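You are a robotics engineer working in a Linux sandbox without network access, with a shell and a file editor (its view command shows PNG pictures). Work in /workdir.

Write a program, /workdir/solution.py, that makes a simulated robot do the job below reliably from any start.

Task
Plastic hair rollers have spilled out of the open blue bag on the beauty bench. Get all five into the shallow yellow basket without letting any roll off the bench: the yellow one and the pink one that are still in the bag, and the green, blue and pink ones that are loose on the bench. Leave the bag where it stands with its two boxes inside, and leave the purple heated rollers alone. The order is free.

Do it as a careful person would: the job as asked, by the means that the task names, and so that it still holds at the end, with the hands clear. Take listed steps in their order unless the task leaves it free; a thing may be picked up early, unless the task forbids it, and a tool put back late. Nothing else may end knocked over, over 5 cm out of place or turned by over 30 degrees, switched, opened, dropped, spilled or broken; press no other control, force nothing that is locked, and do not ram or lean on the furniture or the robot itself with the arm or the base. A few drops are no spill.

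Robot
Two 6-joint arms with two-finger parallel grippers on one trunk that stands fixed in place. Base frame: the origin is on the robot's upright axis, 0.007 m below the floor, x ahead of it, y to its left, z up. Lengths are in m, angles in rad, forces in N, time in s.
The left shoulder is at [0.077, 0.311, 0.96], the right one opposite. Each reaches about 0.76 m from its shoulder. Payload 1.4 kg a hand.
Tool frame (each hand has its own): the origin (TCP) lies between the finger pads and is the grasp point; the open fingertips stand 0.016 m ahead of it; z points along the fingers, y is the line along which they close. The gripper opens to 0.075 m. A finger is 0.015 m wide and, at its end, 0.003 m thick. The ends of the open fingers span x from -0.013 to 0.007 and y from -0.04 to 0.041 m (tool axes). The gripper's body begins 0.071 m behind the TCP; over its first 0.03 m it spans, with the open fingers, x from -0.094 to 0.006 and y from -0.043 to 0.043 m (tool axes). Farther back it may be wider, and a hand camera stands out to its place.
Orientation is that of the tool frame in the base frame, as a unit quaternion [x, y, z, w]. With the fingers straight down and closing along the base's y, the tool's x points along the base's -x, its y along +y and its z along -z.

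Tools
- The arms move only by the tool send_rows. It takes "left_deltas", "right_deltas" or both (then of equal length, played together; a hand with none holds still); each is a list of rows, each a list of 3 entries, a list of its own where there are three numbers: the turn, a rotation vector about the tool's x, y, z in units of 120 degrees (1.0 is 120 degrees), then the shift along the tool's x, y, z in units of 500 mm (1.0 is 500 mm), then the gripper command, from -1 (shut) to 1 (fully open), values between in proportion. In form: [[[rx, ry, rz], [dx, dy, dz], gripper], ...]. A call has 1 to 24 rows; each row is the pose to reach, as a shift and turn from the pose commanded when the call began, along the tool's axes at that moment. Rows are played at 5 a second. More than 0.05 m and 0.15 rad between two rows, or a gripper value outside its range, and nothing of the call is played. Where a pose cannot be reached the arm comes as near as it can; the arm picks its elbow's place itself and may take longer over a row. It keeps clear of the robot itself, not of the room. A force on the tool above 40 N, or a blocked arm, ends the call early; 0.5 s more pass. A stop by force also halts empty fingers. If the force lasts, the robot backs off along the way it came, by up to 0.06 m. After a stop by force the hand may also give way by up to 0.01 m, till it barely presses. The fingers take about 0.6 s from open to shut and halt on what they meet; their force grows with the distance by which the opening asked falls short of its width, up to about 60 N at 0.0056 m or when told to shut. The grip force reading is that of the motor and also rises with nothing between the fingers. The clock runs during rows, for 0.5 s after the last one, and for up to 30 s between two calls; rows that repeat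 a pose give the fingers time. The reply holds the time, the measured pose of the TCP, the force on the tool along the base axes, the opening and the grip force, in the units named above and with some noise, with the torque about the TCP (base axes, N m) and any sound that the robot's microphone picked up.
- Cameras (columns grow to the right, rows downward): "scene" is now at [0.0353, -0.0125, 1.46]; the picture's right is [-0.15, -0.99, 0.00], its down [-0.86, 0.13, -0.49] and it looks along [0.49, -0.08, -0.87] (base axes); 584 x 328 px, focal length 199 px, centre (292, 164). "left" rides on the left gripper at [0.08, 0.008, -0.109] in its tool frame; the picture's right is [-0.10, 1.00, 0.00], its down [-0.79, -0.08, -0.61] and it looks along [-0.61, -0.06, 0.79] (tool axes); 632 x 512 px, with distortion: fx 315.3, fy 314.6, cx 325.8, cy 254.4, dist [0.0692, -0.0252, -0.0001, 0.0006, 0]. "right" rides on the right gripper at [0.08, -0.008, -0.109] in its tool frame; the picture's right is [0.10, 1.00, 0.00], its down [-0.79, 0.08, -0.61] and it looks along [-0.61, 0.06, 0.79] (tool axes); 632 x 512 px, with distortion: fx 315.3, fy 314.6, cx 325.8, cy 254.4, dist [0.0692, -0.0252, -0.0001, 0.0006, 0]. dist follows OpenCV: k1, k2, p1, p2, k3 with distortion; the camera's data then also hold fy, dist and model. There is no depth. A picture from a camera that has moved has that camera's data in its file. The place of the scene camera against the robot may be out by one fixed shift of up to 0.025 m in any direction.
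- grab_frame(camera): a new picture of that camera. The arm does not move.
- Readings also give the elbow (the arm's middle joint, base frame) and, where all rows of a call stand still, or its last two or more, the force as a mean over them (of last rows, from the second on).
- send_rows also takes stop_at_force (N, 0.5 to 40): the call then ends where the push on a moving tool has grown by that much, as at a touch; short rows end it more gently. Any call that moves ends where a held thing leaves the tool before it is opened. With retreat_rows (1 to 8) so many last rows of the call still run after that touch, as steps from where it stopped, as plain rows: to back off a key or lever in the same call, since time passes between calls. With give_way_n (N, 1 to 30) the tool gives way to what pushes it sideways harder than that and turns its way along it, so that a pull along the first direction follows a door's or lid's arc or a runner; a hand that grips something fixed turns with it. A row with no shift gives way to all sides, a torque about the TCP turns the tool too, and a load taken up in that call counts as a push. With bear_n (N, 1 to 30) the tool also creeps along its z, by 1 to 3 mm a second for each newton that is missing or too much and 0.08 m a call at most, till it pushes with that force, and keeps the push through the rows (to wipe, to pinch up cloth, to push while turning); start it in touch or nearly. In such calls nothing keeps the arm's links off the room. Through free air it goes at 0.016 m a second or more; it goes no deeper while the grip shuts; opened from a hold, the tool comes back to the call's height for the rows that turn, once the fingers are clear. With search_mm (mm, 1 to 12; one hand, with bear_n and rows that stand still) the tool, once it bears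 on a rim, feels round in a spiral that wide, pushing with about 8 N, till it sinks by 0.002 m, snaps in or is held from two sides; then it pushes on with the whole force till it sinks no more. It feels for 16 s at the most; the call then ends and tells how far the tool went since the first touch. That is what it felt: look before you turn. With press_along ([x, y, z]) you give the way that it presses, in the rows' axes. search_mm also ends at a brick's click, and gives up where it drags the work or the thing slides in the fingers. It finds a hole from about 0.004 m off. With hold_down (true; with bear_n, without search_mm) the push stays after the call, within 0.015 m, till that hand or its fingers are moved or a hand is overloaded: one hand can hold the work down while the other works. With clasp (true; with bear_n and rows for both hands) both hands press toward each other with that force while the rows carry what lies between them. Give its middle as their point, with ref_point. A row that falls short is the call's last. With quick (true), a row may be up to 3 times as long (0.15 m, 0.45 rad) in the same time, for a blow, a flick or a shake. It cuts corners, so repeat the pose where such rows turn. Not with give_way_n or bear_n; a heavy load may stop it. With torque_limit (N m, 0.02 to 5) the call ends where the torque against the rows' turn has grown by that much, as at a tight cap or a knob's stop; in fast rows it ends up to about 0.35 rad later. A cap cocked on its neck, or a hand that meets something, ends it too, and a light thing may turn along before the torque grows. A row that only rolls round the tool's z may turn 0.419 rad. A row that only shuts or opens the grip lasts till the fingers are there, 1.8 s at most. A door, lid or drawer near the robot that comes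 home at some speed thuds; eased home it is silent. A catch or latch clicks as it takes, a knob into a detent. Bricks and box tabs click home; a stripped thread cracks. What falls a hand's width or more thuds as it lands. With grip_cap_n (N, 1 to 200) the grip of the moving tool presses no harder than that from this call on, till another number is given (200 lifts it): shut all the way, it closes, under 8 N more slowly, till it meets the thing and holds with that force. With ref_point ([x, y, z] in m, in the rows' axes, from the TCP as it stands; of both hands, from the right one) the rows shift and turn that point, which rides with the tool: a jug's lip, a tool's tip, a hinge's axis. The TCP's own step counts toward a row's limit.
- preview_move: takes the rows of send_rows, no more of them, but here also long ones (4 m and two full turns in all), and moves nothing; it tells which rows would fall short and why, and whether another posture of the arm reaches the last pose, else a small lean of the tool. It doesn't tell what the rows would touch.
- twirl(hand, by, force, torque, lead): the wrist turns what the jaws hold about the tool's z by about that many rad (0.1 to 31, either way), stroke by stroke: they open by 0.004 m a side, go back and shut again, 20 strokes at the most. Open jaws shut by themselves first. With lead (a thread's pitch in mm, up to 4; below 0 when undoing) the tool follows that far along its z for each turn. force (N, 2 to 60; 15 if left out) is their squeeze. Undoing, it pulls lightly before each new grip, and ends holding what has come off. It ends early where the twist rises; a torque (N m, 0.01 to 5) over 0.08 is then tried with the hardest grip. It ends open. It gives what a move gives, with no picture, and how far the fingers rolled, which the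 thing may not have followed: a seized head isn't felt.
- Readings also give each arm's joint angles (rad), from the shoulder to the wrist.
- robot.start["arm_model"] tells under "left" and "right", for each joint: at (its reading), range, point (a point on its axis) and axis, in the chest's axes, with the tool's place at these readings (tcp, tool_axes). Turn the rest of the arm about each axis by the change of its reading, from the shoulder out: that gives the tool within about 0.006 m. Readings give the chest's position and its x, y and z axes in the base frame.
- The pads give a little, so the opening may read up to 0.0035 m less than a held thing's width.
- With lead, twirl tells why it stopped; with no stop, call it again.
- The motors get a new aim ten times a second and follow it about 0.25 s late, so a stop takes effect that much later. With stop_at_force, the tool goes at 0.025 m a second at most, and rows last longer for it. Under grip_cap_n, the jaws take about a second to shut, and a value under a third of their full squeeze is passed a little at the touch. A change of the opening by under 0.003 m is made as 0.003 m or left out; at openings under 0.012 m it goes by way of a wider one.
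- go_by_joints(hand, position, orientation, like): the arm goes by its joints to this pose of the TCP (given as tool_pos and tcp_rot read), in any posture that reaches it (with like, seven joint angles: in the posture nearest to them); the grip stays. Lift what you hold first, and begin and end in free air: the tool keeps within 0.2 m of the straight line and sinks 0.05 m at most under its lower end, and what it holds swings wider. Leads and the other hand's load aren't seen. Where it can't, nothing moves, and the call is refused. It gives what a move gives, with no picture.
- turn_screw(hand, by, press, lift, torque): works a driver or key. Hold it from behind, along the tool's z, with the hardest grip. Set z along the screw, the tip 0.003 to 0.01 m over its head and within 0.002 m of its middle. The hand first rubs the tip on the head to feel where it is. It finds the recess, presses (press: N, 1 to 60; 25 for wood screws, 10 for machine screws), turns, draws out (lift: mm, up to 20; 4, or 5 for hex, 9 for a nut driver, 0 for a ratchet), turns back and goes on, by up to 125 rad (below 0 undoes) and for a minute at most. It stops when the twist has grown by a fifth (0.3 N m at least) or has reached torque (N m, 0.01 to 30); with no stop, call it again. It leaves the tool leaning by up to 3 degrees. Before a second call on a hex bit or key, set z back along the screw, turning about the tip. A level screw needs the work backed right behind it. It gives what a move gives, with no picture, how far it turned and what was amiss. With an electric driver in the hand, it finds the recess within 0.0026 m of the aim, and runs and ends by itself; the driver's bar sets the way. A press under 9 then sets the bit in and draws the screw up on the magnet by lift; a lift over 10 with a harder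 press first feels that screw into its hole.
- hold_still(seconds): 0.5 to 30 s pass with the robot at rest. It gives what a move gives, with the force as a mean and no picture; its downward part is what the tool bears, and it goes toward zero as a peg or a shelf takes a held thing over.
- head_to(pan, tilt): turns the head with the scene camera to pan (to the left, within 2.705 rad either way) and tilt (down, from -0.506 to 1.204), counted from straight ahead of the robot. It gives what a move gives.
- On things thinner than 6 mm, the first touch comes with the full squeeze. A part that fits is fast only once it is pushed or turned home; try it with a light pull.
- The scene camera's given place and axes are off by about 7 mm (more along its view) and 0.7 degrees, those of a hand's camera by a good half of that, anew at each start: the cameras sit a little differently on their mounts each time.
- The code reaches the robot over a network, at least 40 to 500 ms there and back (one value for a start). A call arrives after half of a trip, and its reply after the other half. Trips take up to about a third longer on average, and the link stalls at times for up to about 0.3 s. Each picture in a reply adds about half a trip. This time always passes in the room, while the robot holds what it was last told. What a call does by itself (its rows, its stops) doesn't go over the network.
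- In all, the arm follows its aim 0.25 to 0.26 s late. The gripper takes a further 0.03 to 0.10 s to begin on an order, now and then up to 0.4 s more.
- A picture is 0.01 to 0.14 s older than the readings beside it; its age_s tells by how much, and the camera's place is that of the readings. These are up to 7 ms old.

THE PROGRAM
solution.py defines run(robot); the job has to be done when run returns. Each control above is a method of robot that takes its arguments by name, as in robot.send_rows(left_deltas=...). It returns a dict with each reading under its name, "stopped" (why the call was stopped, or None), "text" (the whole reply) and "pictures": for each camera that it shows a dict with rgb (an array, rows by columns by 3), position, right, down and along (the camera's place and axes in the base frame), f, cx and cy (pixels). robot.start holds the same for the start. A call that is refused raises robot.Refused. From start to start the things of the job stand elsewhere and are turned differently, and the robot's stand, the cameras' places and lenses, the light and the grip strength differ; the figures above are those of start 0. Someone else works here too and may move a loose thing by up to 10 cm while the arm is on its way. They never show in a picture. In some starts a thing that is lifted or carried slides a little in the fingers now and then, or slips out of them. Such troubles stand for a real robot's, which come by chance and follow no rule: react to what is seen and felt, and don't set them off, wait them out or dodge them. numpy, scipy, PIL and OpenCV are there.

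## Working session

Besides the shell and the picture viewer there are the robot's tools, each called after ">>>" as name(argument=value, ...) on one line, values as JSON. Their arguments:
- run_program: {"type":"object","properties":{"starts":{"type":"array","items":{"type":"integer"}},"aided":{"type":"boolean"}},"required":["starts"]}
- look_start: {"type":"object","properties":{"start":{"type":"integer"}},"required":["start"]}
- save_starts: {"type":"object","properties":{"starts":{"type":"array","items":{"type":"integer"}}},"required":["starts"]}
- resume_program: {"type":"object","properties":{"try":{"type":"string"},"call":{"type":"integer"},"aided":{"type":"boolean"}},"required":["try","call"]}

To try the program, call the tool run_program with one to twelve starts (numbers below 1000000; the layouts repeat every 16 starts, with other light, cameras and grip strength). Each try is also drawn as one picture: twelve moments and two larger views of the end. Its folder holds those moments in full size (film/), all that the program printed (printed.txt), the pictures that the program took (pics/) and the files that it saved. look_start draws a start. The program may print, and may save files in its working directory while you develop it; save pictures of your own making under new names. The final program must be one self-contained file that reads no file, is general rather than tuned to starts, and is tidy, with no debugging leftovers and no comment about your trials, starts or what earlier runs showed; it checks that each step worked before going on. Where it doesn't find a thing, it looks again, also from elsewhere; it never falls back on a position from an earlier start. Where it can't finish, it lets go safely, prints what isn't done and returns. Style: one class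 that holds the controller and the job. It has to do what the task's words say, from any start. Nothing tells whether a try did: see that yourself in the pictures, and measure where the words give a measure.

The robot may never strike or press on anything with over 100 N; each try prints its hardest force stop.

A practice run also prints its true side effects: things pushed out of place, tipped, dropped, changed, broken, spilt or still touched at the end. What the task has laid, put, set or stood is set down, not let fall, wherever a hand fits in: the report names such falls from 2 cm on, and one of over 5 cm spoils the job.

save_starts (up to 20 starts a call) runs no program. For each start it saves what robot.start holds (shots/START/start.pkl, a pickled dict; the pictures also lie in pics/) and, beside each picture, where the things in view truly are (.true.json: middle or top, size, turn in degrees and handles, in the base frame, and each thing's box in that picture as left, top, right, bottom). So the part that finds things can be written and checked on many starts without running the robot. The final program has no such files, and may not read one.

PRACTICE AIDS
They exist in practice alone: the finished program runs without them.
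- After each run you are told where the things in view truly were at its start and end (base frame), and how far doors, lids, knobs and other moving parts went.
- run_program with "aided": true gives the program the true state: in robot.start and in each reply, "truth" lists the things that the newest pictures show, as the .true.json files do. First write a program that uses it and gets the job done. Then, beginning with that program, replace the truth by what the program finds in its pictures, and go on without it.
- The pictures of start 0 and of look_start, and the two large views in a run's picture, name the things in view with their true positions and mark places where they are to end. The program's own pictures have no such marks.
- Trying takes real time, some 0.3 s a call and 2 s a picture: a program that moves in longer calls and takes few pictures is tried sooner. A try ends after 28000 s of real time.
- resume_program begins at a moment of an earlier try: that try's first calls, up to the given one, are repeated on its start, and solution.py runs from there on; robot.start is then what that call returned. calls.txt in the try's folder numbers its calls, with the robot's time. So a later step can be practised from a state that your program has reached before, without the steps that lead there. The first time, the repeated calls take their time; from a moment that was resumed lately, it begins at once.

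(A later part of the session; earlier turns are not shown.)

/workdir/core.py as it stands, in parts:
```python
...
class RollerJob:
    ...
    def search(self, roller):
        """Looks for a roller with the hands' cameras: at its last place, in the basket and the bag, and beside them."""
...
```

View /tmp/a.png

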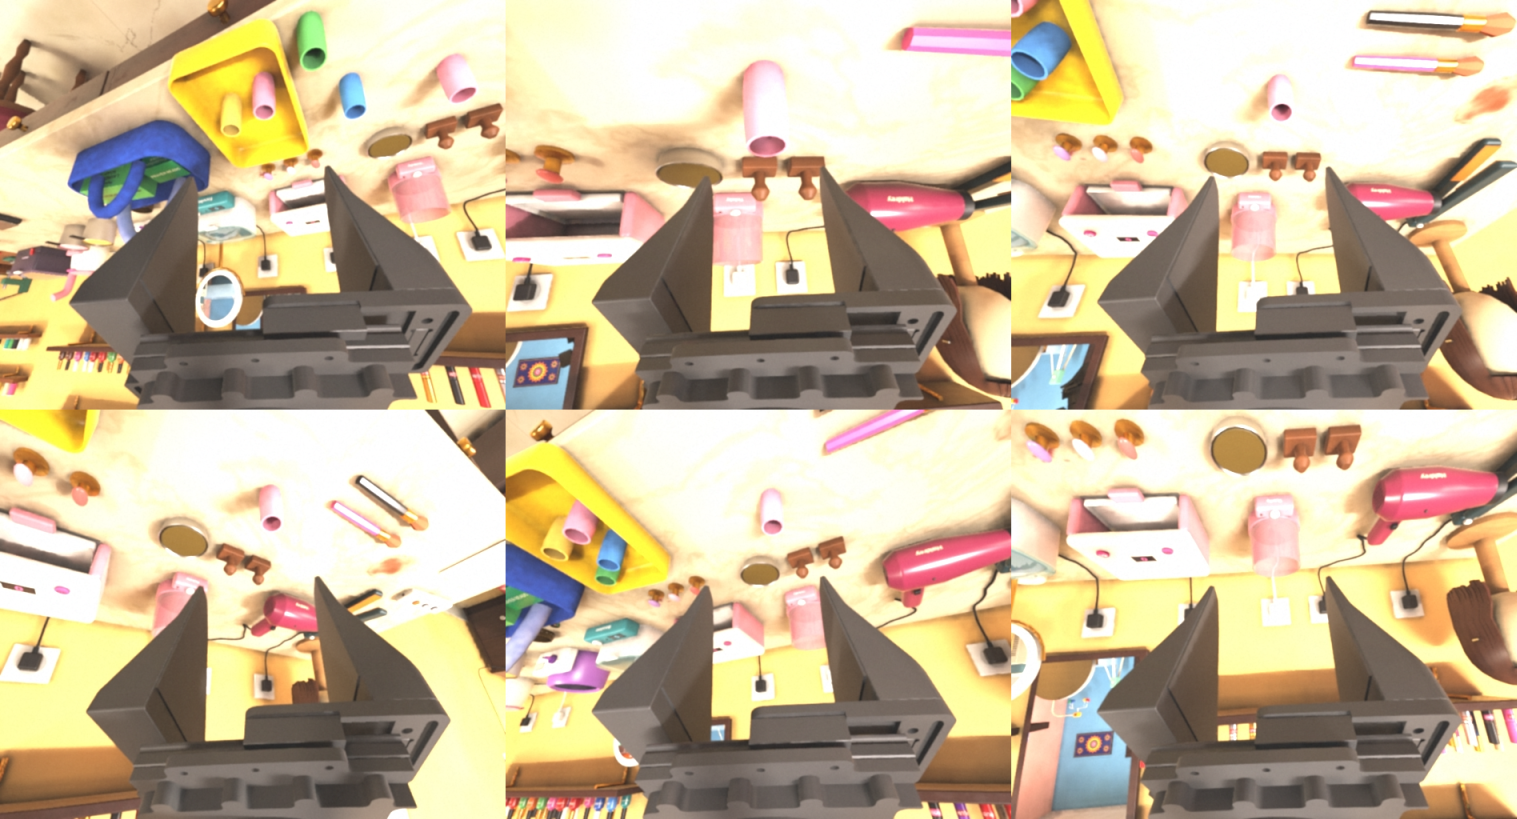

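>>> run_program(starts=[90015,234589,300], aided=false)

```text
start 90015: the program ran to its end; ended at 274 s after 131 calls; force stops 0; side effects: none; picture: runs/013_start90015/film.png
truly, at the start (base frame, m): hair roller middle [0.395, 0.201, 0.819], turned -72.0 degrees; peg basket top [0.458, 0.08, 0.792], turned 173.0 degrees; hair roller middle [0.501, 0.228, 0.819], turned -61.0 degrees; hair roller middle [0.485, -0.099, 0.887], turned 88.0 degrees; hair roller middle [0.474, -0.291, 0.903], turned 81.0 degrees; laundry soap box middle [0.472, -0.242, 0.836], turned 81.0 degrees; baby bag middle [0.483, -0.194, 0.89], turned 88.0 degrees; prayer beads box middle [0.476, -0.117, 0.827], turned 88.0 degrees; peg basket middle [0.458, 0.08, 0.814], turned 173.0 degrees; beauty bench third drawer middle [0.532, -0.469, 0.679], slid to 0.0 (shut 0.0, open 0.311); tarnished bangle middle [0.64, -0.401, 0.799], turned 88.0 degrees; ultrasonic cleaner start key middle [0.706, -0.245, 0.832], slid to -0.0 (shut 0.0, open 0.003); gel nail on its stand middle [0.651, 0.129, 0.806], turned 88.0 degrees; gel nail on its stand middle [0.649, 0.074, 0.806], turned 88.0 degrees
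truly, at the end (base frame, m): hair roller middle [0.382, 0.064, 0.823], turned -15.0 degrees; peg basket top [0.458, 0.08, 0.792], turned 173.0 degrees; hair roller middle [0.543, 0.355, 0.819], turned 63.0 degrees; hair roller middle [0.488, 0.086, 0.823], turned -78.0 degrees; hair roller middle [0.431, 0.093, 0.823], turned -177.0 degrees; hair roller middle [0.425, 0.048, 0.823], turned 116.0 degrees; used foundation brush middle [0.466, 0.526, 0.801], turned 88.0 degrees; used foundation brush middle [0.511, 0.524, 0.801], turned 88.0 degrees; laundry soap box middle [0.473, -0.242, 0.836], turned 80.0 degrees
truly, parts that move: beauty bench third drawer slides from 0 (shut) to 311 (open) mm: 0 at the start, 0 to 0 on the way, 0 at the end; ultrasonic cleaner start key slides from 0 (shut) to 3 (open) mm: -0 at the start, -0 to -0 on the way, -0 at the end; beauty bench second drawer slides from 0 (shut) to 311 (open) mm: 0 at the start, 0 to 0 on the way, 0 at the end; ultrasonic cleaner lid turns from 0 (shut) to 105 (open) degrees: -0 at the start, -0 to -0 on the way, -0 at the end; nail lamp 60 second key slides from 0 (shut) to 3 (open) mm: -0 at the start, -0 to -0 on the way, -0 at the end; wax warmer dial turns from 0 (shut) to 160 (open) degrees: 0 at the start, 0 to 0 on the way, 0 at the end; nail lamp 30 second key slides from 0 (shut) to 3 (open) mm: -0 at the start, -0 to -0 on the way, -0 at the end; beauty bench first drawer slides from 0 (shut) to 311 (open) mm: 0 at the start, 0 to 0 on the way, 0 at the end
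Not seen in the basket: pink roller from the bench

start 234589: the program ran to its end; ended at 206 s after 93 calls; force stops 0; side effects: none; picture: runs/013_start234589/film.png
truly, at the start (base frame, m): hair roller middle [0.402, 0.189, 0.803], turned 92.0 degrees; peg basket top [0.466, 0.028, 0.776], turned 179.0 degrees; hair roller middle [0.55, 0.299, 0.803], turned -167.0 degrees; hair roller middle [0.528, 0.252, 0.803], turned -180.0 degrees; hair roller middle [0.462, -0.137, 0.871], turned 89.0 degrees; hair roller middle [0.455, -0.329, 0.887], turned 82.0 degrees; used foundation brush middle [0.428, 0.488, 0.785], turned 89.0 degrees; prayer beads box middle [0.453, -0.155, 0.811], turned 89.0 degrees; baby bag middle [0.461, -0.232, 0.874], turned 89.0 degrees; peg basket middle [0.466, 0.028, 0.798], turned 179.0 degrees; used foundation brush middle [0.473, 0.487, 0.785], turned 89.0 degrees; laundry soap box middle [0.452, -0.28, 0.82], turned 82.0 degrees; gel nail on its stand middle [0.621, -0.015, 0.79], turned 89.0 degrees; gel nail on its stand middle [0.622, 0.04, 0.79], turned 89.0 degrees; practice pad middle [0.436, 0.809, 0.776], turned -91.0 degrees
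truly, at the end (base frame, m): hair roller middle [0.469, 0.064, 0.807], turned 36.0 degrees; peg basket top [0.466, 0.028, 0.776], turned 179.0 degrees; hair roller middle [0.422, 0.004, 0.807], turned 146.0 degrees; hair roller middle [0.538, 0.027, 0.807], turned 143.0 degrees; hair roller middle [0.491, 0.015, 0.807], turned 116.0 degrees; hair roller middle [0.393, 0.042, 0.807], turned 65.0 degrees; used foundation brush middle [0.428, 0.488, 0.785], turned 89.0 degrees; used foundation brush middle [0.473, 0.487, 0.785], turned 89.0 degrees; laundry soap box middle [0.453, -0.28, 0.82], turned 80.0 degrees
truly, parts that move: beauty bench second drawer slides from 0 (shut) to 311 (open) mm: 0 at the start, 0 to 0 on the way, 0 at the end; nail lamp 60 second key slides from 0 (shut) to 3 (open) mm: -0 at the start, -0 to -0 on the way, -0 at the end; ultrasonic cleaner start key slides from 0 (shut) to 3 (open) mm: -0 at the start, -0 to -0 on the way, -0 at the end; nail lamp 30 second key slides from 0 (shut) to 3 (open) mm: -0 at the start, -0 to -0 on the way, -0 at the end; beauty bench third drawer slides from 0 (shut) to 311 (open) mm: 0 at the start, 0 to 0 on the way, 0 at the end; wax warmer dial turns from 0 (shut) to 160 (open) degrees: 0 at the start, 0 to 0 on the way, 0 at the end; ultrasonic cleaner lid turns from 0 (shut) to 105 (open) degrees: -0 at the start, -0 to -0 on the way, -0 at the end; brush washer key slides from 0 (shut) to 3 (open) mm: -0 at the start, -0 to -0 on the way, -0 at the end
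All five rollers are in the basket.

start 300: the program ran to its end; ended at 207 s after 96 calls; force stops 0; side effects: none; picture: runs/013_start300/film.png
truly, at the start (base frame, m): hair roller middle [0.374, 0.215, 0.818], turned 90.0 degrees; peg basket top [0.397, -0.011, 0.791], turned -4.0 degrees; hair roller middle [0.489, 0.3, 0.818], turned 138.0 degrees; hair roller middle [0.395, 0.149, 0.818], turned -137.0 degrees; hair roller middle [0.421, -0.148, 0.886], turned 89.0 degrees; hair roller middle [0.413, -0.34, 0.902], turned 82.0 degrees; prayer beads box middle [0.412, -0.166, 0.826], turned 89.0 degrees; baby bag middle [0.42, -0.243, 0.889], turned 89.0 degrees; peg basket middle [0.397, -0.011, 0.813], turned -4.0 degrees; laundry soap box middle [0.41, -0.291, 0.835], turned 82.0 degrees; gel nail on its stand middle [0.583, 0.083, 0.805], turned 89.0 degrees; gel nail on its stand middle [0.582, 0.028, 0.805], turned 89.0 degrees; dish of henna paste middle [0.607, 0.222, 0.798], turned 89.0 degrees; gel nail on its stand middle [0.581, -0.027, 0.805], turned 89.0 degrees; paisley henna block middle [0.609, 0.307, 0.814], turned 89.0 degrees; beauty bench second drawer middle [0.487, 0.027, 0.678], slid to 0.0 (shut 0.0, open 0.311)
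truly, at the end (base frame, m): hair roller middle [0.396, -0.025, 0.822], turned 72.0 degrees; peg basket top [0.397, -0.011, 0.791], turned -4.0 degrees; hair roller middle [0.441, 0.023, 0.822], turned 57.0 degrees; hair roller middle [0.456, -0.029, 0.822], turned -137.0 degrees; hair roller middle [0.326, -0.019, 0.822], turned 126.0 degrees; hair roller middle [0.357, 0.019, 0.822], turned 114.0 degrees; used foundation brush middle [0.391, 0.477, 0.8], turned 89.0 degrees; used foundation brush middle [0.436, 0.475, 0.8], turned 89.0 degrees; laundry soap box middle [0.411, -0.291, 0.835], turned 80.0 degrees; baby bag middle [0.42, -0.243, 0.889], turned 89.0 degrees; practice pad middle [0.401, 0.798, 0.791], turned -91.0 degrees
truly, parts that move: beauty bench second drawer slides from 0 (shut) to 311 (open) mm: 0 at the start, 0 to 0 on the way, 0 at the end; ultrasonic cleaner start key slides from 0 (shut) to 3 (open) mm: -0 at the start, -0 to -0 on the way, -0 at the end; beauty bench third drawer slides from 0 (shut) to 311 (open) mm: 0 at the start, 0 to 0 on the way, 0 at the end; wax warmer dial turns from 0 (shut) to 160 (open) degrees: 0 at the start, 0 to 0 on the way, 0 at the end; ultrasonic cleaner lid turns from 0 (shut) to 105 (open) degrees: -0 at the start, -0 to -0 on the way, -0 at the end; nail lamp 60 second key slides from 0 (shut) to 3 (open) mm: -0 at the start, -0 to -0 on the way, -0 at the end; nail lamp 30 second key slides from 0 (shut) to 3 (open) mm: -0 at the start, -0 to -0 on the way, -0 at the end; brush washer key slides from 0 (shut) to 3 (open) mm: -0 at the start, -0 to -0 on the way, -0 at the end
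All five rollers are in the basket.
```

>>> save_starts(starts=[500001,500002,500003,500004,500005,500006,500007,500008,500009,500010,500011,500012,500013,500014,500015,500016,500017,500018,500019,500020])

```text
shots/500001: start.pkl, pics/000_scene.true.json, pics/000_right.true.json, pics/000_left.true.json
shots/500002: start.pkl, pics/000_scene.true.json, pics/000_right.true.json, pics/000_left.true.json
shots/500003: start.pkl, pics/000_scene.true.json, pics/000_right.true.json, pics/000_left.true.json
shots/500004: start.pkl, pics/000_scene.true.json, pics/000_right.true.json, pics/000_left.true.json
shots/500005: start.pkl, pics/000_scene.true.json, pics/000_right.true.json, pics/000_left.true.json
shots/500006: start.pkl, pics/000_scene.true.json, pics/000_right.true.json, pics/000_left.true.json
shots/500007: start.pkl, pics/000_scene.true.json, pics/000_right.true.json, pics/000_left.true.json
shots/500008: start.pkl, pics/000_scene.true.json, pics/000_right.true.json, pics/000_left.true.json
shots/500009: start.pkl, pics/000_scene.true.json, pics/000_right.true.json, pics/000_left.true.json
shots/500010: start.pkl, pics/000_scene.true.json, pics/000_right.true.json, pics/000_left.true.json
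shots/500011: start.pkl, pics/000_scene.true.json, pics/000_right.true.json, pics/000_left.true.json
shots/500012: start.pkl, pics/000_scene.true.json, pics/000_right.true.json, pics/000_left.true.json
shots/500013: start.pkl, pics/000_scene.true.json, pics/000_right.true.json, pics/000_left.true.json
shots/500014: start.pkl, pics/000_scene.true.json, pics/000_right.true.json, pics/000_left.true.json
shots/500015: start.pkl, pics/000_scene.true.json, pics/000_right.true.json, pics/000_left.true.json
shots/500016: start.pkl, pics/000_scene.true.json, pics/000_right.true.json, pics/000_left.true.json
shots/500017: start.pkl, pics/000_scene.true.json, pics/000_right.true.json, pics/000_left.true.json
shots/500018: start.pkl, pics/000_scene.true.json, pics/000_right.true.json, pics/000_left.true.json
shots/500019: start.pkl, pics/000_scene.true.json, pics/000_right.true.json, pics/000_left.true.json
shots/500020: start.pkl, pics/000_scene.true.json, pics/000_right.true.json, pics/000_left.true.json
```

```bash
cd /workdir && python3 dev/snap.py runs/013_start90015/solution.py 'runs/013_*'; grep -v "follow\|set_jaws" runs/013_start90015/trace.txt | cut -c1-170 | sed -n 28,75p; nproc; df -h . | tail -1
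```

```text
All five rollers are in the basket.
runs/013_start234589 93 93 24
All five rollers are in the basket.
runs/013_start300 96 96 25
Not seen in the basket: pink roller from the bench
runs/013_start90015 131 131 44
[31 t64.7 cpu1.4] choose_spot [-28.8, -37.0, 4.0] head 59 tilt 34 room 11.2
[33 t71.7 cpu0.0] check_hold None [9.5, 0.5, 9.9] axis [-0.02  0.    1.  ]
[33 t71.7 cpu0.1] look right True basket [442.3, 74.1, -0.2] az1.00 | basket:0.84 pink:0.59 green:0.93 bench 0.7892
[39 t79.7 cpu0.1] look right True yellow roller from the [408.0, 41.5, 35.7] az1.00 | yellow:0.75 basket:0.76 pink:0.88 green:0.95 blue:0.66 pink:1.00 bench 0.7894
[39 t79.7 cpu2.1] fetch yellow roller from the bag True
[39 t79.7 cpu1.2] choose_grasp == green roller from the bench left head -78 tilt 38 open 0.064 off [0.4, -2.0, 14.0] room 10.0
[43 t91.6 cpu0.1] seek_roller True pink roller from the b [429.8, 79.6, 20.0] az-0.00
[43 t91.6 cpu0.2] look left True basket [443.9, 74.0, -0.1] az1.00 | basket:0.70 bag:0.58 yellow:0.85 green:0.96 blue:0.78 pink:0.69 pink:0.73 bench 0.7885
[43 t91.6 cpu0.2] fetch green roller from the bench False
[43 t91.6 cpu1.1] choose_grasp == green roller from the bench left head -78 tilt 38 open 0.064 off [0.4, -2.0, 14.0] room 10.3
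[45 t95.9 cpu0.2] look left True green roller from the  [383.5, 195.2, 30.4] az1.00 | green:0.97 basket:0.60 yellow:0.61 blue:0.97 bench 0.7873
[48 t99.6 cpu0.4] look left True green roller from the  [383.5, 195.3, 30.3] az1.00 | green:0.98 bag:0.84 blue:0.87 bench 0.7871
[50 t104.8 cpu1.0] choose_spot [-72.0, -24.7, 4.0] head -23 tilt 38 room 11.3
[52 t109.4 cpu0.0] check_hold None [9.8, -0.0, 9.4] axis [-0. -0.  1.]
[52 t109.4 cpu0.3] look left True basket [444.2, 73.3, -0.1] az1.00 | basket:0.74 yellow:0.71 bench 0.7875
[58 t117.2 cpu0.3] look left True green roller from the  [368.8, 59.2, 34.9] az1.00 | green:0.89 basket:0.71 yellow:0.89 bench 0.7875
[58 t117.2 cpu2.2] fetch green roller from the bench True
[58 t117.2 cpu0.8] choose_grasp == blue roller from the bench left head -22 tilt 34 open 0.064 off [1.8, -0.8, 14.0] room 16.6
[60 t120.8 cpu0.1] seek_roller True pink roller from the b [420.7, 76.0, 33.3] az1.00
[60 t120.8 cpu0.4] look left False blue roller from the b [491.1, 220.3, 29.6] az1.00 | pink:0.59 basket:0.58 pink:0.77 bench 0.7871
[60 t120.8 cpu0.4] fetch blue roller from the bench False
[62 t125.9 cpu0.1] seek_roller True blue roller from the b [491.2, 220.2, 30.0] az1.00
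[62 t125.9 cpu0.2] look_over_bench True basket:0.80 bag:0.90 pink:0.94 green:0.92 pink:0.92 blue:1.00 bench 0.7871
      basket [444.7, 73.1, -0.2] az1.00
      bag [463.5, -201.7, 0.2] az1.00
      pink roller from the b [416.9, 85.2, 34.6] az1.00
      yellow roller from the [410.1, 42.0, 34.9] az1.00
      green roller from the  [369.0, 59.3, 34.7] az1.00
      blue roller from the b [491.2, 220.2, 30.0] az1.00
      pink roller from the b [535.0, 345.3, 29.8] az1.00
[62 t125.9 cpu0.5] choose_grasp == blue roller from the bench left head -10 tilt 34 open 0.064 off [2.0, -0.4, 14.0] room 21.8
[64 t131.2 cpu0.2] look left True blue roller from the b [490.8, 219.6, 30.0] az1.00 | blue:0.89 basket:0.76 pink:0.72 pink:0.62 bench 0.7872
[67 t134.6 cpu0.2] look left True blue roller from the b [491.4, 219.7, 29.8] az1.00 | blue:0.88 basket:0.92 pink:0.89 bench 0.7871
[70 t140.6 cpu0.5] choose_spot [28.8, 12.3, 4.0] head -28 tilt 34 room 15.2
[72 t143.5 cpu0.0] check_hold None [9.1, -0.0, 10.5] axis [0.01 0.   1.  ]
[72 t143.5 cpu0.2] look left True basket [444.7, 73.1, -0.2] az1.00 | basket:0.83 yellow:0.89 bench 0.7871
[78 t151.2 cpu0.2] look left True blue roller from the b [474.5, 80.6, 34.2] az1.00 | blue:0.78 yellow:0.93 basket:0.57 bench 0.7871
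[78 t151.2 cpu1.4] fetch blue roller from the bench True
[78 t151.2 cpu1.6] choose_grasp == pink roller from the bench left head 6 tilt 38 open 0.064 off [2.0, 0.2, 14.0] room 28.0
[80 t156.3 cpu0.2] look left False pink roller from the b [535.0, 346.0, 30.0] az1.00 |  bench 0.7871
[80 t156.3 cpu0.2] fetch pink roller from the bench False
[82 t160.7 cpu0.2] seek_roller True pink roller from the b [534.2, 345.8, 30.0] az1.00
[82 t160.7 cpu0.3] look_over_bench True basket:0.78 bag:0.90 pink:0.89 green:0.93 blue:0.99 pink:0.91 bench 0.7871
      basket [444.8, 73.7, -0.2] az1.00
      bag [463.9, -201.0, 0.3] az1.00
      pink roller from the b [417.4, 87.0, 34.6] az1.00
      yellow roller from the [410.2, 42.4, 34.9] az1.00
      green roller from the  [369.0, 59.9, 34.8] az1.00
2
/dev/vda        252G  6.9G   75G   9% /
```

```bash
cd /workdir && cat > dev/expo.py <<'E'
import glob,cv2,numpy as np,os,re
rows={}
for f in sorted(glob.glob('shots/*/pics/000_*.png')+glob.glob('runs/*/pics/000_*.png')):
    s=re.search(r'(?:shots/|start)(\d+)',f).group(1); cam=f.split('_')[-1][:-4]
    if (s,cam) in rows: continue
    im=cv2.imread(f)[...,::-1].astype(float)
    g=np.median(im[450:500,200:450],axis=(0,1)) if cam!='scene' else np.median(im,axis=(0,1))
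    top=im[:230] if cam!='scene' else im
    rows[s,cam]=(f,g,np.percentile(top,85,axis=(0,1)),(top>=252).mean((0,1)),im.mean())
for cam in (('left','right'),('scene',)):
    R=[(k,v) for k,v in rows.items() if k[1] in cam]
    R.sort(key=lambda kv:-kv[1][1][1] if len(cam)==2 else -kv[1][2][1])
    print(cam,len(R))
    for k,v in R[:12]+R[12:-4:12]+R[-4:]: print(k,v[1],v[2],v[3].round(2),round(v[4]))
E
python3 dev/expo.py; python3 - <<'E'
import cv2,numpy as np,glob
for d in ('013_start90015','013_start234589'):
  for cam in ('left','right'):
    print(d,cam,[(int(np.median(cv2.imread(f)[450:500,200:450,1])),int(cv2.imread(f).mean())) for f in sorted(glob.glob(f'/workdir/runs/{d}/pics/*_{cam}.png'))][:14])
E
```

```text
('left', 'right') 184
('90015', 'left') [104.  96.  91.] [255. 255. 240.] [0.68 0.51 0.01] 173
('109', 'right') [72. 68. 67.] [233. 214. 188.] [0.02 0.   0.  ] 131
('106', 'left') [71. 65. 60.] [189. 169. 142.] [0. 0. 0.] 110
('1', 'left') [70. 63. 58.] [212. 185. 149.] [0.01 0.   0.  ] 119
('15838', 'right') [65. 63. 60.] [209. 196. 167.] [0. 0. 0.] 120
('11', 'right') [68. 62. 57.] [211. 187. 156.] [0. 0. 0.] 115
('34890', 'left') [68. 62. 56.] [196. 174. 137.] [0. 0. 0.] 111
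('890126', 'right') [67. 61. 57.] [222. 197. 163.] [0. 0. 0.] 117
('69638', 'left') [63. 60. 57.] [182. 165. 136.] [0. 0. 0.] 108
('500013', 'right') [64. 60. 56.] [211. 190. 159.] [0. 0. 0.] 114
('345682', 'left') [64. 59. 56.] [186. 167. 139.] [0. 0. 0.] 109
('2', 'left') [65. 57. 51.] [185. 158. 128.] [0. 0. 0.] 104
('98', 'right') [64. 57. 53.] [198. 172. 141.] [0. 0. 0.] 110
('500017', 'left') [62. 56. 51.] [202. 173. 140.] [0. 0. 0.] 111
('25', 'right') [60. 54. 50.] [176. 155. 127.] [0. 0. 0.] 99
('500019', 'left') [58. 53. 48.] [195. 170. 137.] [0. 0. 0.] 110
('48', 'right') [56. 52. 47.] [177. 159. 129.] [0. 0. 0.] 99
('48', 'left') [56. 51. 46.] [162. 143. 114.] [0. 0. 0.] 94
('43', 'left') [48. 50. 50.] [147. 147. 128.] [0. 0. 0.] 93
('30', 'right') [52. 49. 47.] [172. 157. 133.] [0. 0. 0.] 97
('500002', 'right') [56. 48. 43.] [185. 157. 125.] [0. 0. 0.] 95
('1313', 'left') [50. 46. 45.] [157. 141. 119.] [0. 0. 0.] 92
('678900', 'left') [51. 45. 41.] [154. 132. 101.] [0. 0. 0.] 86
('7021', 'left') [48. 44. 40.] [175. 156. 127.] [0. 0. 0.] 96
('500006', 'left') [46. 43. 40.] [139. 124. 103.] [0. 0. 0.] 80
('16', 'left') [47. 40. 35.] [158. 129.  97.] [0. 0. 0.] 80
('29', 'left') [42. 38. 35.] [159. 138. 112.] [0. 0. 0.] 87
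('500005', 'left') [42. 38. 36.] [135. 120.  99.] [0. 0. 0.] 75
('789015', 'right') [40. 36. 33.] [148. 131. 106.] [0. 0. 0.] 79
('500004', 'left') [39. 36. 34.] [163. 146. 124.] [0. 0. 0.] 87
('scene',) 92
('14', 'scene') [146. 120.  86.] [216. 189. 156.] [0.01 0.   0.  ] 116
('102', 'scene') [185. 154.  95.] [219. 181. 155.] [0.02 0.   0.  ] 132
('3', 'scene') [129. 101.  78.] [197. 178. 150.] [0. 0. 0.] 106
('11', 'scene') [135. 113.  84.] [195. 177. 150.] [0. 0. 0.] 109
('90015', 'scene') [150. 128.  91.] [201. 174. 149.] [0. 0. 0.] 114
('58325', 'scene') [153. 124.  76.] [196. 169. 140.] [0. 0. 0.] 109
('29', 'scene') [147. 114.  78.] [204. 165. 135.] [0.01 0.   0.  ] 108
('15838', 'scene') [138. 112.  78.] [187. 164. 137.] [0. 0. 0.] 105
('300', 'scene') [136. 112.  77.] [190. 164. 138.] [0. 0. 0.] 103
('500012', 'scene') [125.  97.  76.] [191. 164. 138.] [0. 0. 0.] 101
('106', 'scene') [149. 125.  84.] [193. 163. 139.] [0. 0. 0.] 110
('999983', 'scene') [146. 124.  77.] [191. 163. 134.] [0. 0. 0.] 107
('32', 'scene') [130. 109.  85.] [189. 163. 141.] [0. 0. 0.] 104
('500016', 'scene') [138. 109.  67.] [181. 156. 129.] [0. 0. 0.] 100
('789015', 'scene') [124. 101.  75.] [173. 152. 122.] [0. 0. 0.] 96
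('104', 'scene') [125. 104.  72.] [164. 146. 125.] [0. 0. 0.] 95
('47012', 'scene') [128. 102.  69.] [164. 139. 114.] [0. 0. 0.] 93
('923577', 'scene') [126. 103.  70.] [163. 135. 116.] [0. 0. 0.] 94
('345682', 'scene') [125. 100.  63.] [156. 129. 102.] [0. 0. 0.] 90
('500013', 'scene') [116.  92.  59.] [154. 127. 101.] [0. 0. 0.] 83
('70951', 'scene') [126. 102.  65.] [156. 124. 101.] [0. 0. 0.] 91
('500005', 'scene') [128.  96.  56.] [155. 124.  94.] [0. 0. 0.] 88
('48', 'scene') [120.  96.  63.] [144. 121. 100.] [0. 0. 0.] 86
013_start90015 left [(96, 172), (91, 171), (79, 177), (87, 187), (73, 153), (72, 150), (93, 183), (82, 172), (89, 184), (86, 164), (89, 163), (87, 185), (83, 183), (98, 186)]
013_start90015 right [(53, 100), (40, 91), (45, 96), (41, 76), (32, 92), (34, 95), (46, 101), (41, 91), (41, 84), (34, 91), (34, 88), (39, 96), (38, 97), (39, 96)]
013_start234589 left [(49, 98), (38, 82), (38, 92), (42, 101), (36, 91), (36, 86), (36, 104), (32, 100), (37, 86), (36, 80), (44, 105), (42, 105), (35, 89), (34, 86)]
013_start234589 right [(44, 86), (37, 80), (49, 84), (43, 65), (39, 72), (44, 76), (43, 81), (45, 77), (38, 91), (33, 80)]
```

>>> save_starts(starts=[601,602,603,604,605,606,607,608,609,610,611,612,613,614,615,616,617,618,619,620])

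```text
shots/601: start.pkl, pics/000_scene.true.json, pics/000_right.true.json, pics/000_left.true.json
shots/602: start.pkl, pics/000_scene.true.json, pics/000_right.true.json, pics/000_left.true.json
shots/603: start.pkl, pics/000_scene.true.json, pics/000_right.true.json, pics/000_left.true.json
shots/604: start.pkl, pics/000_scene.true.json, pics/000_right.true.json, pics/000_left.true.json
shots/605: start.pkl, pics/000_scene.true.json, pics/000_right.true.json, pics/000_left.true.json
shots/606: start.pkl, pics/000_scene.true.json, pics/000_right.true.json, pics/000_left.true.json
shots/607: start.pkl, pics/000_scene.true.json, pics/000_right.true.json, pics/000_left.true.json
shots/608: start.pkl, pics/000_scene.true.json, pics/000_right.true.json, pics/000_left.true.json
shots/609: start.pkl, pics/000_scene.true.json, pics/000_right.true.json, pics/000_left.true.json
shots/610: start.pkl, pics/000_scene.true.json, pics/000_right.true.json, pics/000_left.true.json
shots/611: start.pkl, pics/000_scene.true.json, pics/000_right.true.json, pics/000_left.true.json
shots/612: start.pkl, pics/000_scene.true.json, pics/000_right.true.json, pics/000_left.true.json
shots/613: start.pkl, pics/000_scene.true.json, pics/000_right.true.json, pics/000_left.true.json
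shots/614: start.pkl, pics/000_scene.true.json, pics/000_right.true.json, pics/000_left.true.json
shots/615: start.pkl, pics/000_scene.true.json, pics/000_right.true.json, pics/000_left.true.json
shots/616: start.pkl, pics/000_scene.true.json, pics/000_right.true.json, pics/000_left.true.json
shots/617: start.pkl, pics/000_scene.true.json, pics/000_right.true.json, pics/000_left.true.json
shots/618: start.pkl, pics/000_scene.true.json, pics/000_right.true.json, pics/000_left.true.json
shots/619: start.pkl, pics/000_scene.true.json, pics/000_right.true.json, pics/000_left.true.json
shots/620: start.pkl, pics/000_scene.true.json, pics/000_right.true.json, pics/000_left.true.json
```

>>> save_starts(starts=[621,622,623,624,625,626,627,628,629,630,631,632,633,634,635,636,637,638,639,640])

```text
shots/621: start.pkl, pics/000_scene.true.json, pics/000_right.true.json, pics/000_left.true.json
shots/622: start.pkl, pics/000_scene.true.json, pics/000_right.true.json, pics/000_left.true.json
shots/623: start.pkl, pics/000_scene.true.json, pics/000_right.true.json, pics/000_left.true.json
shots/624: start.pkl, pics/000_scene.true.json, pics/000_right.true.json, pics/000_left.true.json
shots/625: start.pkl, pics/000_scene.true.json, pics/000_right.true.json, pics/000_left.true.json
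shots/626: start.pkl, pics/000_scene.true.json, pics/000_right.true.json, pics/000_left.true.json
shots/627: start.pkl, pics/000_scene.true.json, pics/000_right.true.json, pics/000_left.true.json
shots/628: start.pkl, pics/000_scene.true.json, pics/000_right.true.json, pics/000_left.true.json
shots/629: start.pkl, pics/000_scene.true.json, pics/000_right.true.json, pics/000_left.true.json
shots/630: start.pkl, pics/000_scene.true.json, pics/000_right.true.json, pics/000_left.true.json
shots/631: start.pkl, pics/000_scene.true.json, pics/000_right.true.json, pics/000_left.true.json
shots/632: start.pkl, pics/000_scene.true.json, pics/000_right.true.json, pics/000_left.true.json
shots/633: start.pkl, pics/000_scene.true.json, pics/000_right.true.json, pics/000_left.true.json
shots/634: start.pkl, pics/000_scene.true.json, pics/000_right.true.json, pics/000_left.true.json
shots/635: start.pkl, pics/000_scene.true.json, pics/000_right.true.json, pics/000_left.true.json
shots/636: start.pkl, pics/000_scene.true.json, pics/000_right.true.json, pics/000_left.true.json
shots/637: start.pkl, pics/000_scene.true.json, pics/000_right.true.json, pics/000_left.true.json
shots/638: start.pkl, pics/000_scene.true.json, pics/000_right.true.json, pics/000_left.true.json
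shots/639: start.pkl, pics/000_scene.true.json, pics/000_right.true.json, pics/000_left.true.json
shots/640: start.pkl, pics/000_scene.true.json, pics/000_right.true.json, pics/000_left.true.json
```

>>> save_starts(starts=[641,642,643,644,645,646,647,648,649,650,651,652,653,654,655,656,657,658,659,660])

```text
shots/641: start.pkl, pics/000_scene.true.json, pics/000_right.true.json, pics/000_left.true.json
shots/642: start.pkl, pics/000_scene.true.json, pics/000_right.true.json, pics/000_left.true.json
shots/643: start.pkl, pics/000_scene.true.json, pics/000_right.true.json, pics/000_left.true.json
shots/644: start.pkl, pics/000_scene.true.json, pics/000_right.true.json, pics/000_left.true.json
shots/645: start.pkl, pics/000_scene.true.json, pics/000_right.true.json, pics/000_left.true.json
shots/646: start.pkl, pics/000_scene.true.json, pics/000_right.true.json, pics/000_left.true.json
shots/647: start.pkl, pics/000_scene.true.json, pics/000_right.true.json, pics/000_left.true.json
shots/648: start.pkl, pics/000_scene.true.json, pics/000_right.true.json, pics/000_left.true.json
shots/649: start.pkl, pics/000_scene.true.json, pics/000_right.true.json, pics/000_left.true.json
shots/650: start.pkl, pics/000_scene.true.json, pics/000_right.true.json, pics/000_left.true.json
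shots/651: start.pkl, pics/000_scene.true.json, pics/000_right.true.json, pics/000_left.true.json
shots/652: start.pkl, pics/000_scene.true.json, pics/000_right.true.json, pics/000_left.true.json
shots/653: start.pkl, pics/000_scene.true.json, pics/000_right.true.json, pics/000_left.true.json
shots/654: start.pkl, pics/000_scene.true.json, pics/000_right.true.json, pics/000_left.true.json
shots/655: start.pkl, pics/000_scene.true.json, pics/000_right.true.json, pics/000_left.true.json
shots/656: start.pkl, pics/000_scene.true.json, pics/000_right.true.json, pics/000_left.true.json
shots/657: start.pkl, pics/000_scene.true.json, pics/000_right.true.json, pics/000_left.true.json
shots/658: start.pkl, pics/000_scene.true.json, pics/000_right.true.json, pics/000_left.true.json
shots/659: start.pkl, pics/000_scene.true.json, pics/000_right.true.json, pics/000_left.true.json
shots/660: start.pkl, pics/000_scene.true.json, pics/000_right.true.json, pics/000_left.true.json
```

>>> save_starts(starts=[661,662,663,664,665,666,667,668,669,670,671,672,673,674,675,676,677,678,679,680])

```text
shots/661: start.pkl, pics/000_scene.true.json, pics/000_right.true.json, pics/000_left.true.json
shots/662: start.pkl, pics/000_scene.true.json, pics/000_right.true.json, pics/000_left.true.json
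shots/663: start.pkl, pics/000_scene.true.json, pics/000_right.true.json, pics/000_left.true.json
shots/664: start.pkl, pics/000_scene.true.json, pics/000_right.true.json, pics/000_left.true.json
shots/665: start.pkl, pics/000_scene.true.json, pics/000_right.true.json, pics/000_left.true.json
shots/666: start.pkl, pics/000_scene.true.json, pics/000_right.true.json, pics/000_left.true.json
shots/667: start.pkl, pics/000_scene.true.json, pics/000_right.true.json, pics/000_left.true.json
shots/668: start.pkl, pics/000_scene.true.json, pics/000_right.true.json, pics/000_left.true.json
shots/669: start.pkl, pics/000_scene.true.json, pics/000_right.true.json, pics/000_left.true.json
shots/670: start.pkl, pics/000_scene.true.json, pics/000_right.true.json, pics/000_left.true.json
shots/671: start.pkl, pics/000_scene.true.json, pics/000_right.true.json, pics/000_left.true.json
shots/672: start.pkl, pics/000_scene.true.json, pics/000_right.true.json, pics/000_left.true.json
shots/673: start.pkl, pics/000_scene.true.json, pics/000_right.true.json, pics/000_left.true.json
shots/674: start.pkl, pics/000_scene.true.json, pics/000_right.true.json, pics/000_left.true.json
shots/675: start.pkl, pics/000_scene.true.json, pics/000_right.true.json, pics/000_left.true.json
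shots/676: start.pkl, pics/000_scene.true.json, pics/000_right.true.json, pics/000_left.true.json
shots/677: start.pkl, pics/000_scene.true.json, pics/000_right.true.json, pics/000_left.true.json
shots/678: start.pkl, pics/000_scene.true.json, pics/000_right.true.json, pics/000_left.true.json
shots/679: start.pkl, pics/000_scene.true.json, pics/000_right.true.json, pics/000_left.true.json
shots/680: start.pkl, pics/000_scene.true.json, pics/000_right.true.json, pics/000_left.true.json
```

>>> save_starts(starts=[681,682,683,684,685,686,687,688,689,690,691,692,693,694,695,696,697,698,699,700])

```text
shots/681: start.pkl, pics/000_scene.true.json, pics/000_right.true.json, pics/000_left.true.json
shots/682: start.pkl, pics/000_scene.true.json, pics/000_right.true.json, pics/000_left.true.json
start 683: the simulator could not run this start; take another
shots/684: start.pkl, pics/000_scene.true.json, pics/000_right.true.json, pics/000_left.true.json
shots/685: start.pkl, pics/000_scene.true.json, pics/000_right.true.json, pics/000_left.true.json
shots/686: start.pkl, pics/000_scene.true.json, pics/000_right.true.json, pics/000_left.true.json
shots/687: start.pkl, pics/000_scene.true.json, pics/000_right.true.json, pics/000_left.true.json
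shots/688: start.pkl, pics/000_scene.true.json, pics/000_right.true.json, pics/000_left.true.json
shots/689: start.pkl, pics/000_scene.true.json, pics/000_right.true.json, pics/000_left.true.json
shots/690: start.pkl, pics/000_scene.true.json, pics/000_right.true.json, pics/000_left.true.json
shots/691: start.pkl, pics/000_scene.true.json, pics/000_right.true.json, pics/000_left.true.json
shots/692: start.pkl, pics/000_scene.true.json, pics/000_right.true.json, pics/000_left.true.json
shots/693: start.pkl, pics/000_scene.true.json, pics/000_right.true.json, pics/000_left.true.json
shots/694: start.pkl, pics/000_scene.true.json, pics/000_right.true.json, pics/000_left.true.json
shots/695: start.pkl, pics/000_scene.true.json, pics/000_right.true.json, pics/000_left.true.json
shots/696: start.pkl, pics/000_scene.true.json, pics/000_right.true.json, pics/000_left.true.json
shots/697: start.pkl, pics/000_scene.true.json, pics/000_right.true.json, pics/000_left.true.json
shots/698: start.pkl, pics/000_scene.true.json, pics/000_right.true.json, pics/000_left.true.json
shots/699: start.pkl, pics/000_scene.true.json, pics/000_right.true.json, pics/000_left.true.json
shots/700: start.pkl, pics/000_scene.true.json, pics/000_right.true.json, pics/000_left.true.json
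```

>>> save_starts(starts=[701,702,703,704,705,706,707,708,709,710,711,712,713,714,715,716,717,718,719,720])

```text
shots/701: start.pkl, pics/000_scene.true.json, pics/000_right.true.json, pics/000_left.true.json
shots/702: start.pkl, pics/000_scene.true.json, pics/000_right.true.json, pics/000_left.true.json
shots/703: start.pkl, pics/000_scene.true.json, pics/000_right.true.json, pics/000_left.true.json
shots/704: start.pkl, pics/000_scene.true.json, pics/000_right.true.json, pics/000_left.true.json
shots/705: start.pkl, pics/000_scene.true.json, pics/000_right.true.json, pics/000_left.true.json
shots/706: start.pkl, pics/000_scene.true.json, pics/000_right.true.json, pics/000_left.true.json
shots/707: start.pkl, pics/000_scene.true.json, pics/000_right.true.json, pics/000_left.true.json
shots/708: start.pkl, pics/000_scene.true.json, pics/000_right.true.json, pics/000_left.true.json
shots/709: start.pkl, pics/000_scene.true.json, pics/000_right.true.json, pics/000_left.true.json
shots/710: start.pkl, pics/000_scene.true.json, pics/000_right.true.json, pics/000_left.true.json
shots/711: start.pkl, pics/000_scene.true.json, pics/000_right.true.json, pics/000_left.true.json
shots/712: start.pkl, pics/000_scene.true.json, pics/000_right.true.json, pics/000_left.true.json
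shots/713: start.pkl, pics/000_scene.true.json, pics/000_right.true.json, pics/000_left.true.json
shots/714: start.pkl, pics/000_scene.true.json, pics/000_right.true.json, pics/000_left.true.json
shots/715: start.pkl, pics/000_scene.true.json, pics/000_right.true.json, pics/000_left.true.json
shots/716: start.pkl, pics/000_scene.true.json, pics/000_right.true.json, pics/000_left.true.json
shots/717: start.pkl, pics/000_scene.true.json, pics/000_right.true.json, pics/000_left.true.json
shots/718: start.pkl, pics/000_scene.true.json, pics/000_right.true.json, pics/000_left.true.json
shots/719: start.pkl, pics/000_scene.true.json, pics/000_right.true.json, pics/000_left.true.json
shots/720: start.pkl, pics/000_scene.true.json, pics/000_right.true.json, pics/000_left.true.json
```

>>> save_starts(starts=[721,722,723,724,725,726,727,728,729,730,731,732,733,734,735,736,737,738,739,740])

```text
shots/721: start.pkl, pics/000_scene.true.json, pics/000_right.true.json, pics/000_left.true.json
shots/722: start.pkl, pics/000_scene.true.json, pics/000_right.true.json, pics/000_left.true.json
shots/723: start.pkl, pics/000_scene.true.json, pics/000_right.true.json, pics/000_left.true.json
shots/724: start.pkl, pics/000_scene.true.json, pics/000_right.true.json, pics/000_left.true.json
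shots/725: start.pkl, pics/000_scene.true.json, pics/000_right.true.json, pics/000_left.true.json
shots/726: start.pkl, pics/000_scene.true.json, pics/000_right.true.json, pics/000_left.true.json
shots/727: start.pkl, pics/000_scene.true.json, pics/000_right.true.json, pics/000_left.true.json
shots/728: start.pkl, pics/000_scene.true.json, pics/000_right.true.json, pics/000_left.true.json
shots/729: start.pkl, pics/000_scene.true.json, pics/000_right.true.json, pics/000_left.true.json
shots/730: start.pkl, pics/000_scene.true.json, pics/000_right.true.json, pics/000_left.true.json
shots/731: start.pkl, pics/000_scene.true.json, pics/000_right.true.json, pics/000_left.true.json
shots/732: start.pkl, pics/000_scene.true.json, pics/000_right.true.json, pics/000_left.true.json
shots/733: start.pkl, pics/000_scene.true.json, pics/000_right.true.json, pics/000_left.true.json
shots/734: start.pkl, pics/000_scene.true.json, pics/000_right.true.json, pics/000_left.true.json
shots/735: start.pkl, pics/000_scene.true.json, pics/000_right.true.json, pics/000_left.true.json
shots/736: start.pkl, pics/000_scene.true.json, pics/000_right.true.json, pics/000_left.true.json
shots/737: start.pkl, pics/000_scene.true.json, pics/000_right.true.json, pics/000_left.true.json
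shots/738: start.pkl, pics/000_scene.true.json, pics/000_right.true.json, pics/000_left.true.json
shots/739: start.pkl, pics/000_scene.true.json, pics/000_right.true.json, pics/000_left.true.json
shots/740: start.pkl, pics/000_scene.true.json, pics/000_right.true.json, pics/000_left.true.json
```

>>> save_starts(starts=[741,742,743,744,745,746,747,748,749,750,751,752,753,754,755,756,757,758,759,760])

```text
shots/741: start.pkl, pics/000_scene.true.json, pics/000_right.true.json, pics/000_left.true.json
shots/742: start.pkl, pics/000_scene.true.json, pics/000_right.true.json, pics/000_left.true.json
shots/743: start.pkl, pics/000_scene.true.json, pics/000_right.true.json, pics/000_left.true.json
shots/744: start.pkl, pics/000_scene.true.json, pics/000_right.true.json, pics/000_left.true.json
shots/745: start.pkl, pics/000_scene.true.json, pics/000_right.true.json, pics/000_left.true.json
shots/746: start.pkl, pics/000_scene.true.json, pics/000_right.true.json, pics/000_left.true.json
shots/747: start.pkl, pics/000_scene.true.json, pics/000_right.true.json, pics/000_left.true.json
shots/748: start.pkl, pics/000_scene.true.json, pics/000_right.true.json, pics/000_left.true.json
shots/749: start.pkl, pics/000_scene.true.json, pics/000_right.true.json, pics/000_left.true.json
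shots/750: start.pkl, pics/000_scene.true.json, pics/000_right.true.json, pics/000_left.true.json
shots/751: start.pkl, pics/000_scene.true.json, pics/000_right.true.json, pics/000_left.true.json
shots/752: start.pkl, pics/000_scene.true.json, pics/000_right.true.json, pics/000_left.true.json
shots/753: start.pkl, pics/000_scene.true.json, pics/000_right.true.json, pics/000_left.true.json
shots/754: start.pkl, pics/000_scene.true.json, pics/000_right.true.json, pics/000_left.true.json
shots/755: start.pkl, pics/000_scene.true.json, pics/000_right.true.json, pics/000_left.true.json
shots/756: start.pkl, pics/000_scene.true.json, pics/000_right.true.json, pics/000_left.true.json
shots/757: start.pkl, pics/000_scene.true.json, pics/000_right.true.json, pics/000_left.true.json
shots/758: start.pkl, pics/000_scene.true.json, pics/000_right.true.json, pics/000_left.true.json
shots/759: start.pkl, pics/000_scene.true.json, pics/000_right.true.json, pics/000_left.true.json
shots/760: start.pkl, pics/000_scene.true.json, pics/000_right.true.json, pics/000_left.true.json
```

```bash
cd /workdir && cat > dev/expo.py <<'E'
import glob,cv2,numpy as np,os,re
rows={}
for f in sorted(glob.glob('shots/*/pics/000_*.png')+glob.glob('runs/*/pics/000_*.png')):
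    s=re.search(r'(?:shots/|start)(\d+)',f).group(1); cam=f.split('_')[-1][:-4]
    if (s,cam) in rows: continue
    im=cv2.imread(f)[...,::-1].astype(np.float32)
    top=im[:230] if cam!='scene' else im
    g=np.mean(im[450:500,200:450],axis=(0,1)) if cam!='scene' else np.percentile(im,90,axis=(0,1))
    G=im[...,1]; hp=G-cv2.GaussianBlur(G,(0,0),1.5)
    a=cv2.GaussianBlur(G,(0,0),0.7); b=cv2.GaussianBlur(G,(0,0),2.5)
    gr=lambda x:np.percentile(np.hypot(*np.gradient(x)),99.5)
    rows[s,cam]=dict(mean=im.mean(),clip=(top[...,0]>=252).mean(),rg=g[0]/g[1],bg=g[2]/g[1],noise=np.median(np.abs(hp))/im.mean()*100,sharp=gr(a)/gr(b))
for cam in (('left','right'),('scene',)):
    R=[(k,v) for k,v in rows.items() if k[1] in cam]; print(cam,len(R))
    for key in R[0][1]:
        R.sort(key=lambda kv:kv[1][key]); f=lambda L:' '.join(f'{k[0]}{k[1][0]}:{v[key]:.3g}' for k,v in L)
        print(' ',key,f(R[:5]),'| med %.3g |'%R[len(R)//2][1][key],f(R[-7:]))
E
python3 dev/expo.py
```

```text
('left', 'right') 502
  mean 635l:70.3 615r:70.5 739l:72 500005l:74.7 702r:75.6 | med 96.5 | 106r:121 696l:122 109r:131 614l:132 706r:134 706l:138 90015l:173
  clip 635l:0 615r:0 739l:0 500005l:0 702r:0 | med 0 | 614l:0.0087 22l:0.00872 710l:0.00884 109r:0.0164 692l:0.0188 706l:0.0432 90015l:0.677
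  rg 43l:0.963 701l:0.97 666r:0.98 653l:0.986 641l:0.993 | med 1.09 | 622r:1.2 101l:1.2 9l:1.22 688r:1.24 112l:1.25 812264r:1.28 606r:1.32
  bg 112l:0.852 812264r:0.856 727l:0.86 688r:0.863 9l:0.865 | med 0.93 | 17r:0.993 923577r:0.993 651r:0.995 653l:0.997 701l:1 43l:1.01 686r:1.01
  noise 90015l:0.505 628r:0.614 687l:0.616 17r:0.623 47012r:0.625 | med 1.16 | 662l:2.03 655l:2.07 713r:2.07 704l:2.1 500005l:2.11 16l:2.11 728l:2.12
  sharp 644l:1.8 603r:1.85 730r:1.86 890126l:1.86 661r:1.86 | med 2.26 | 500006l:2.63 606r:2.64 622l:2.64 923577l:2.65 698r:2.65 603l:2.67 633l:2.68
('scene',) 251
  mean 694s:72 649s:76.4 606s:81.1 705s:81.6 685s:81.6 | med 97.6 | 640s:113 659s:113 90015s:114 706s:114 14s:116 719s:122 102s:132
  clip 649s:0 606s:0 705s:0 728s:0 109s:0 | med 0.000125 | 90015s:0.00246 706s:0.00257 659s:0.00283 640s:0.00285 29s:0.00524 14s:0.0109 102s:0.0163
  rg 691s:0.681 500019s:1.05 662s:1.05 610s:1.06 660s:1.07 | med 1.16 | 500010s:1.26 689s:1.26 500014s:1.27 756s:1.27 705s:1.27 208s:1.29 726s:1.33
  bg 208s:0.739 752s:0.764 500005s:0.769 500001s:0.773 722s:0.78 | med 0.844 | 616s:0.929 719s:0.932 500004s:0.932 662s:0.936 610s:0.938 746s:0.966 691s:1.17
  noise 755s:0.908 14s:0.925 662s:0.936 737s:0.962 1s:0.963 | med 1.55 | 721s:2.37 4s:2.37 726s:2.44 606s:2.46 695s:2.47 722s:2.61 10s:2.62
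  sharp 703s:2.45 3s:2.45 718s:2.45 650s:2.46 631s:2.46 | med 2.75 | 722s:3.07 753s:3.12 624s:3.17 208s:3.17 752s:3.17 16s:3.18 689s:3.21
```

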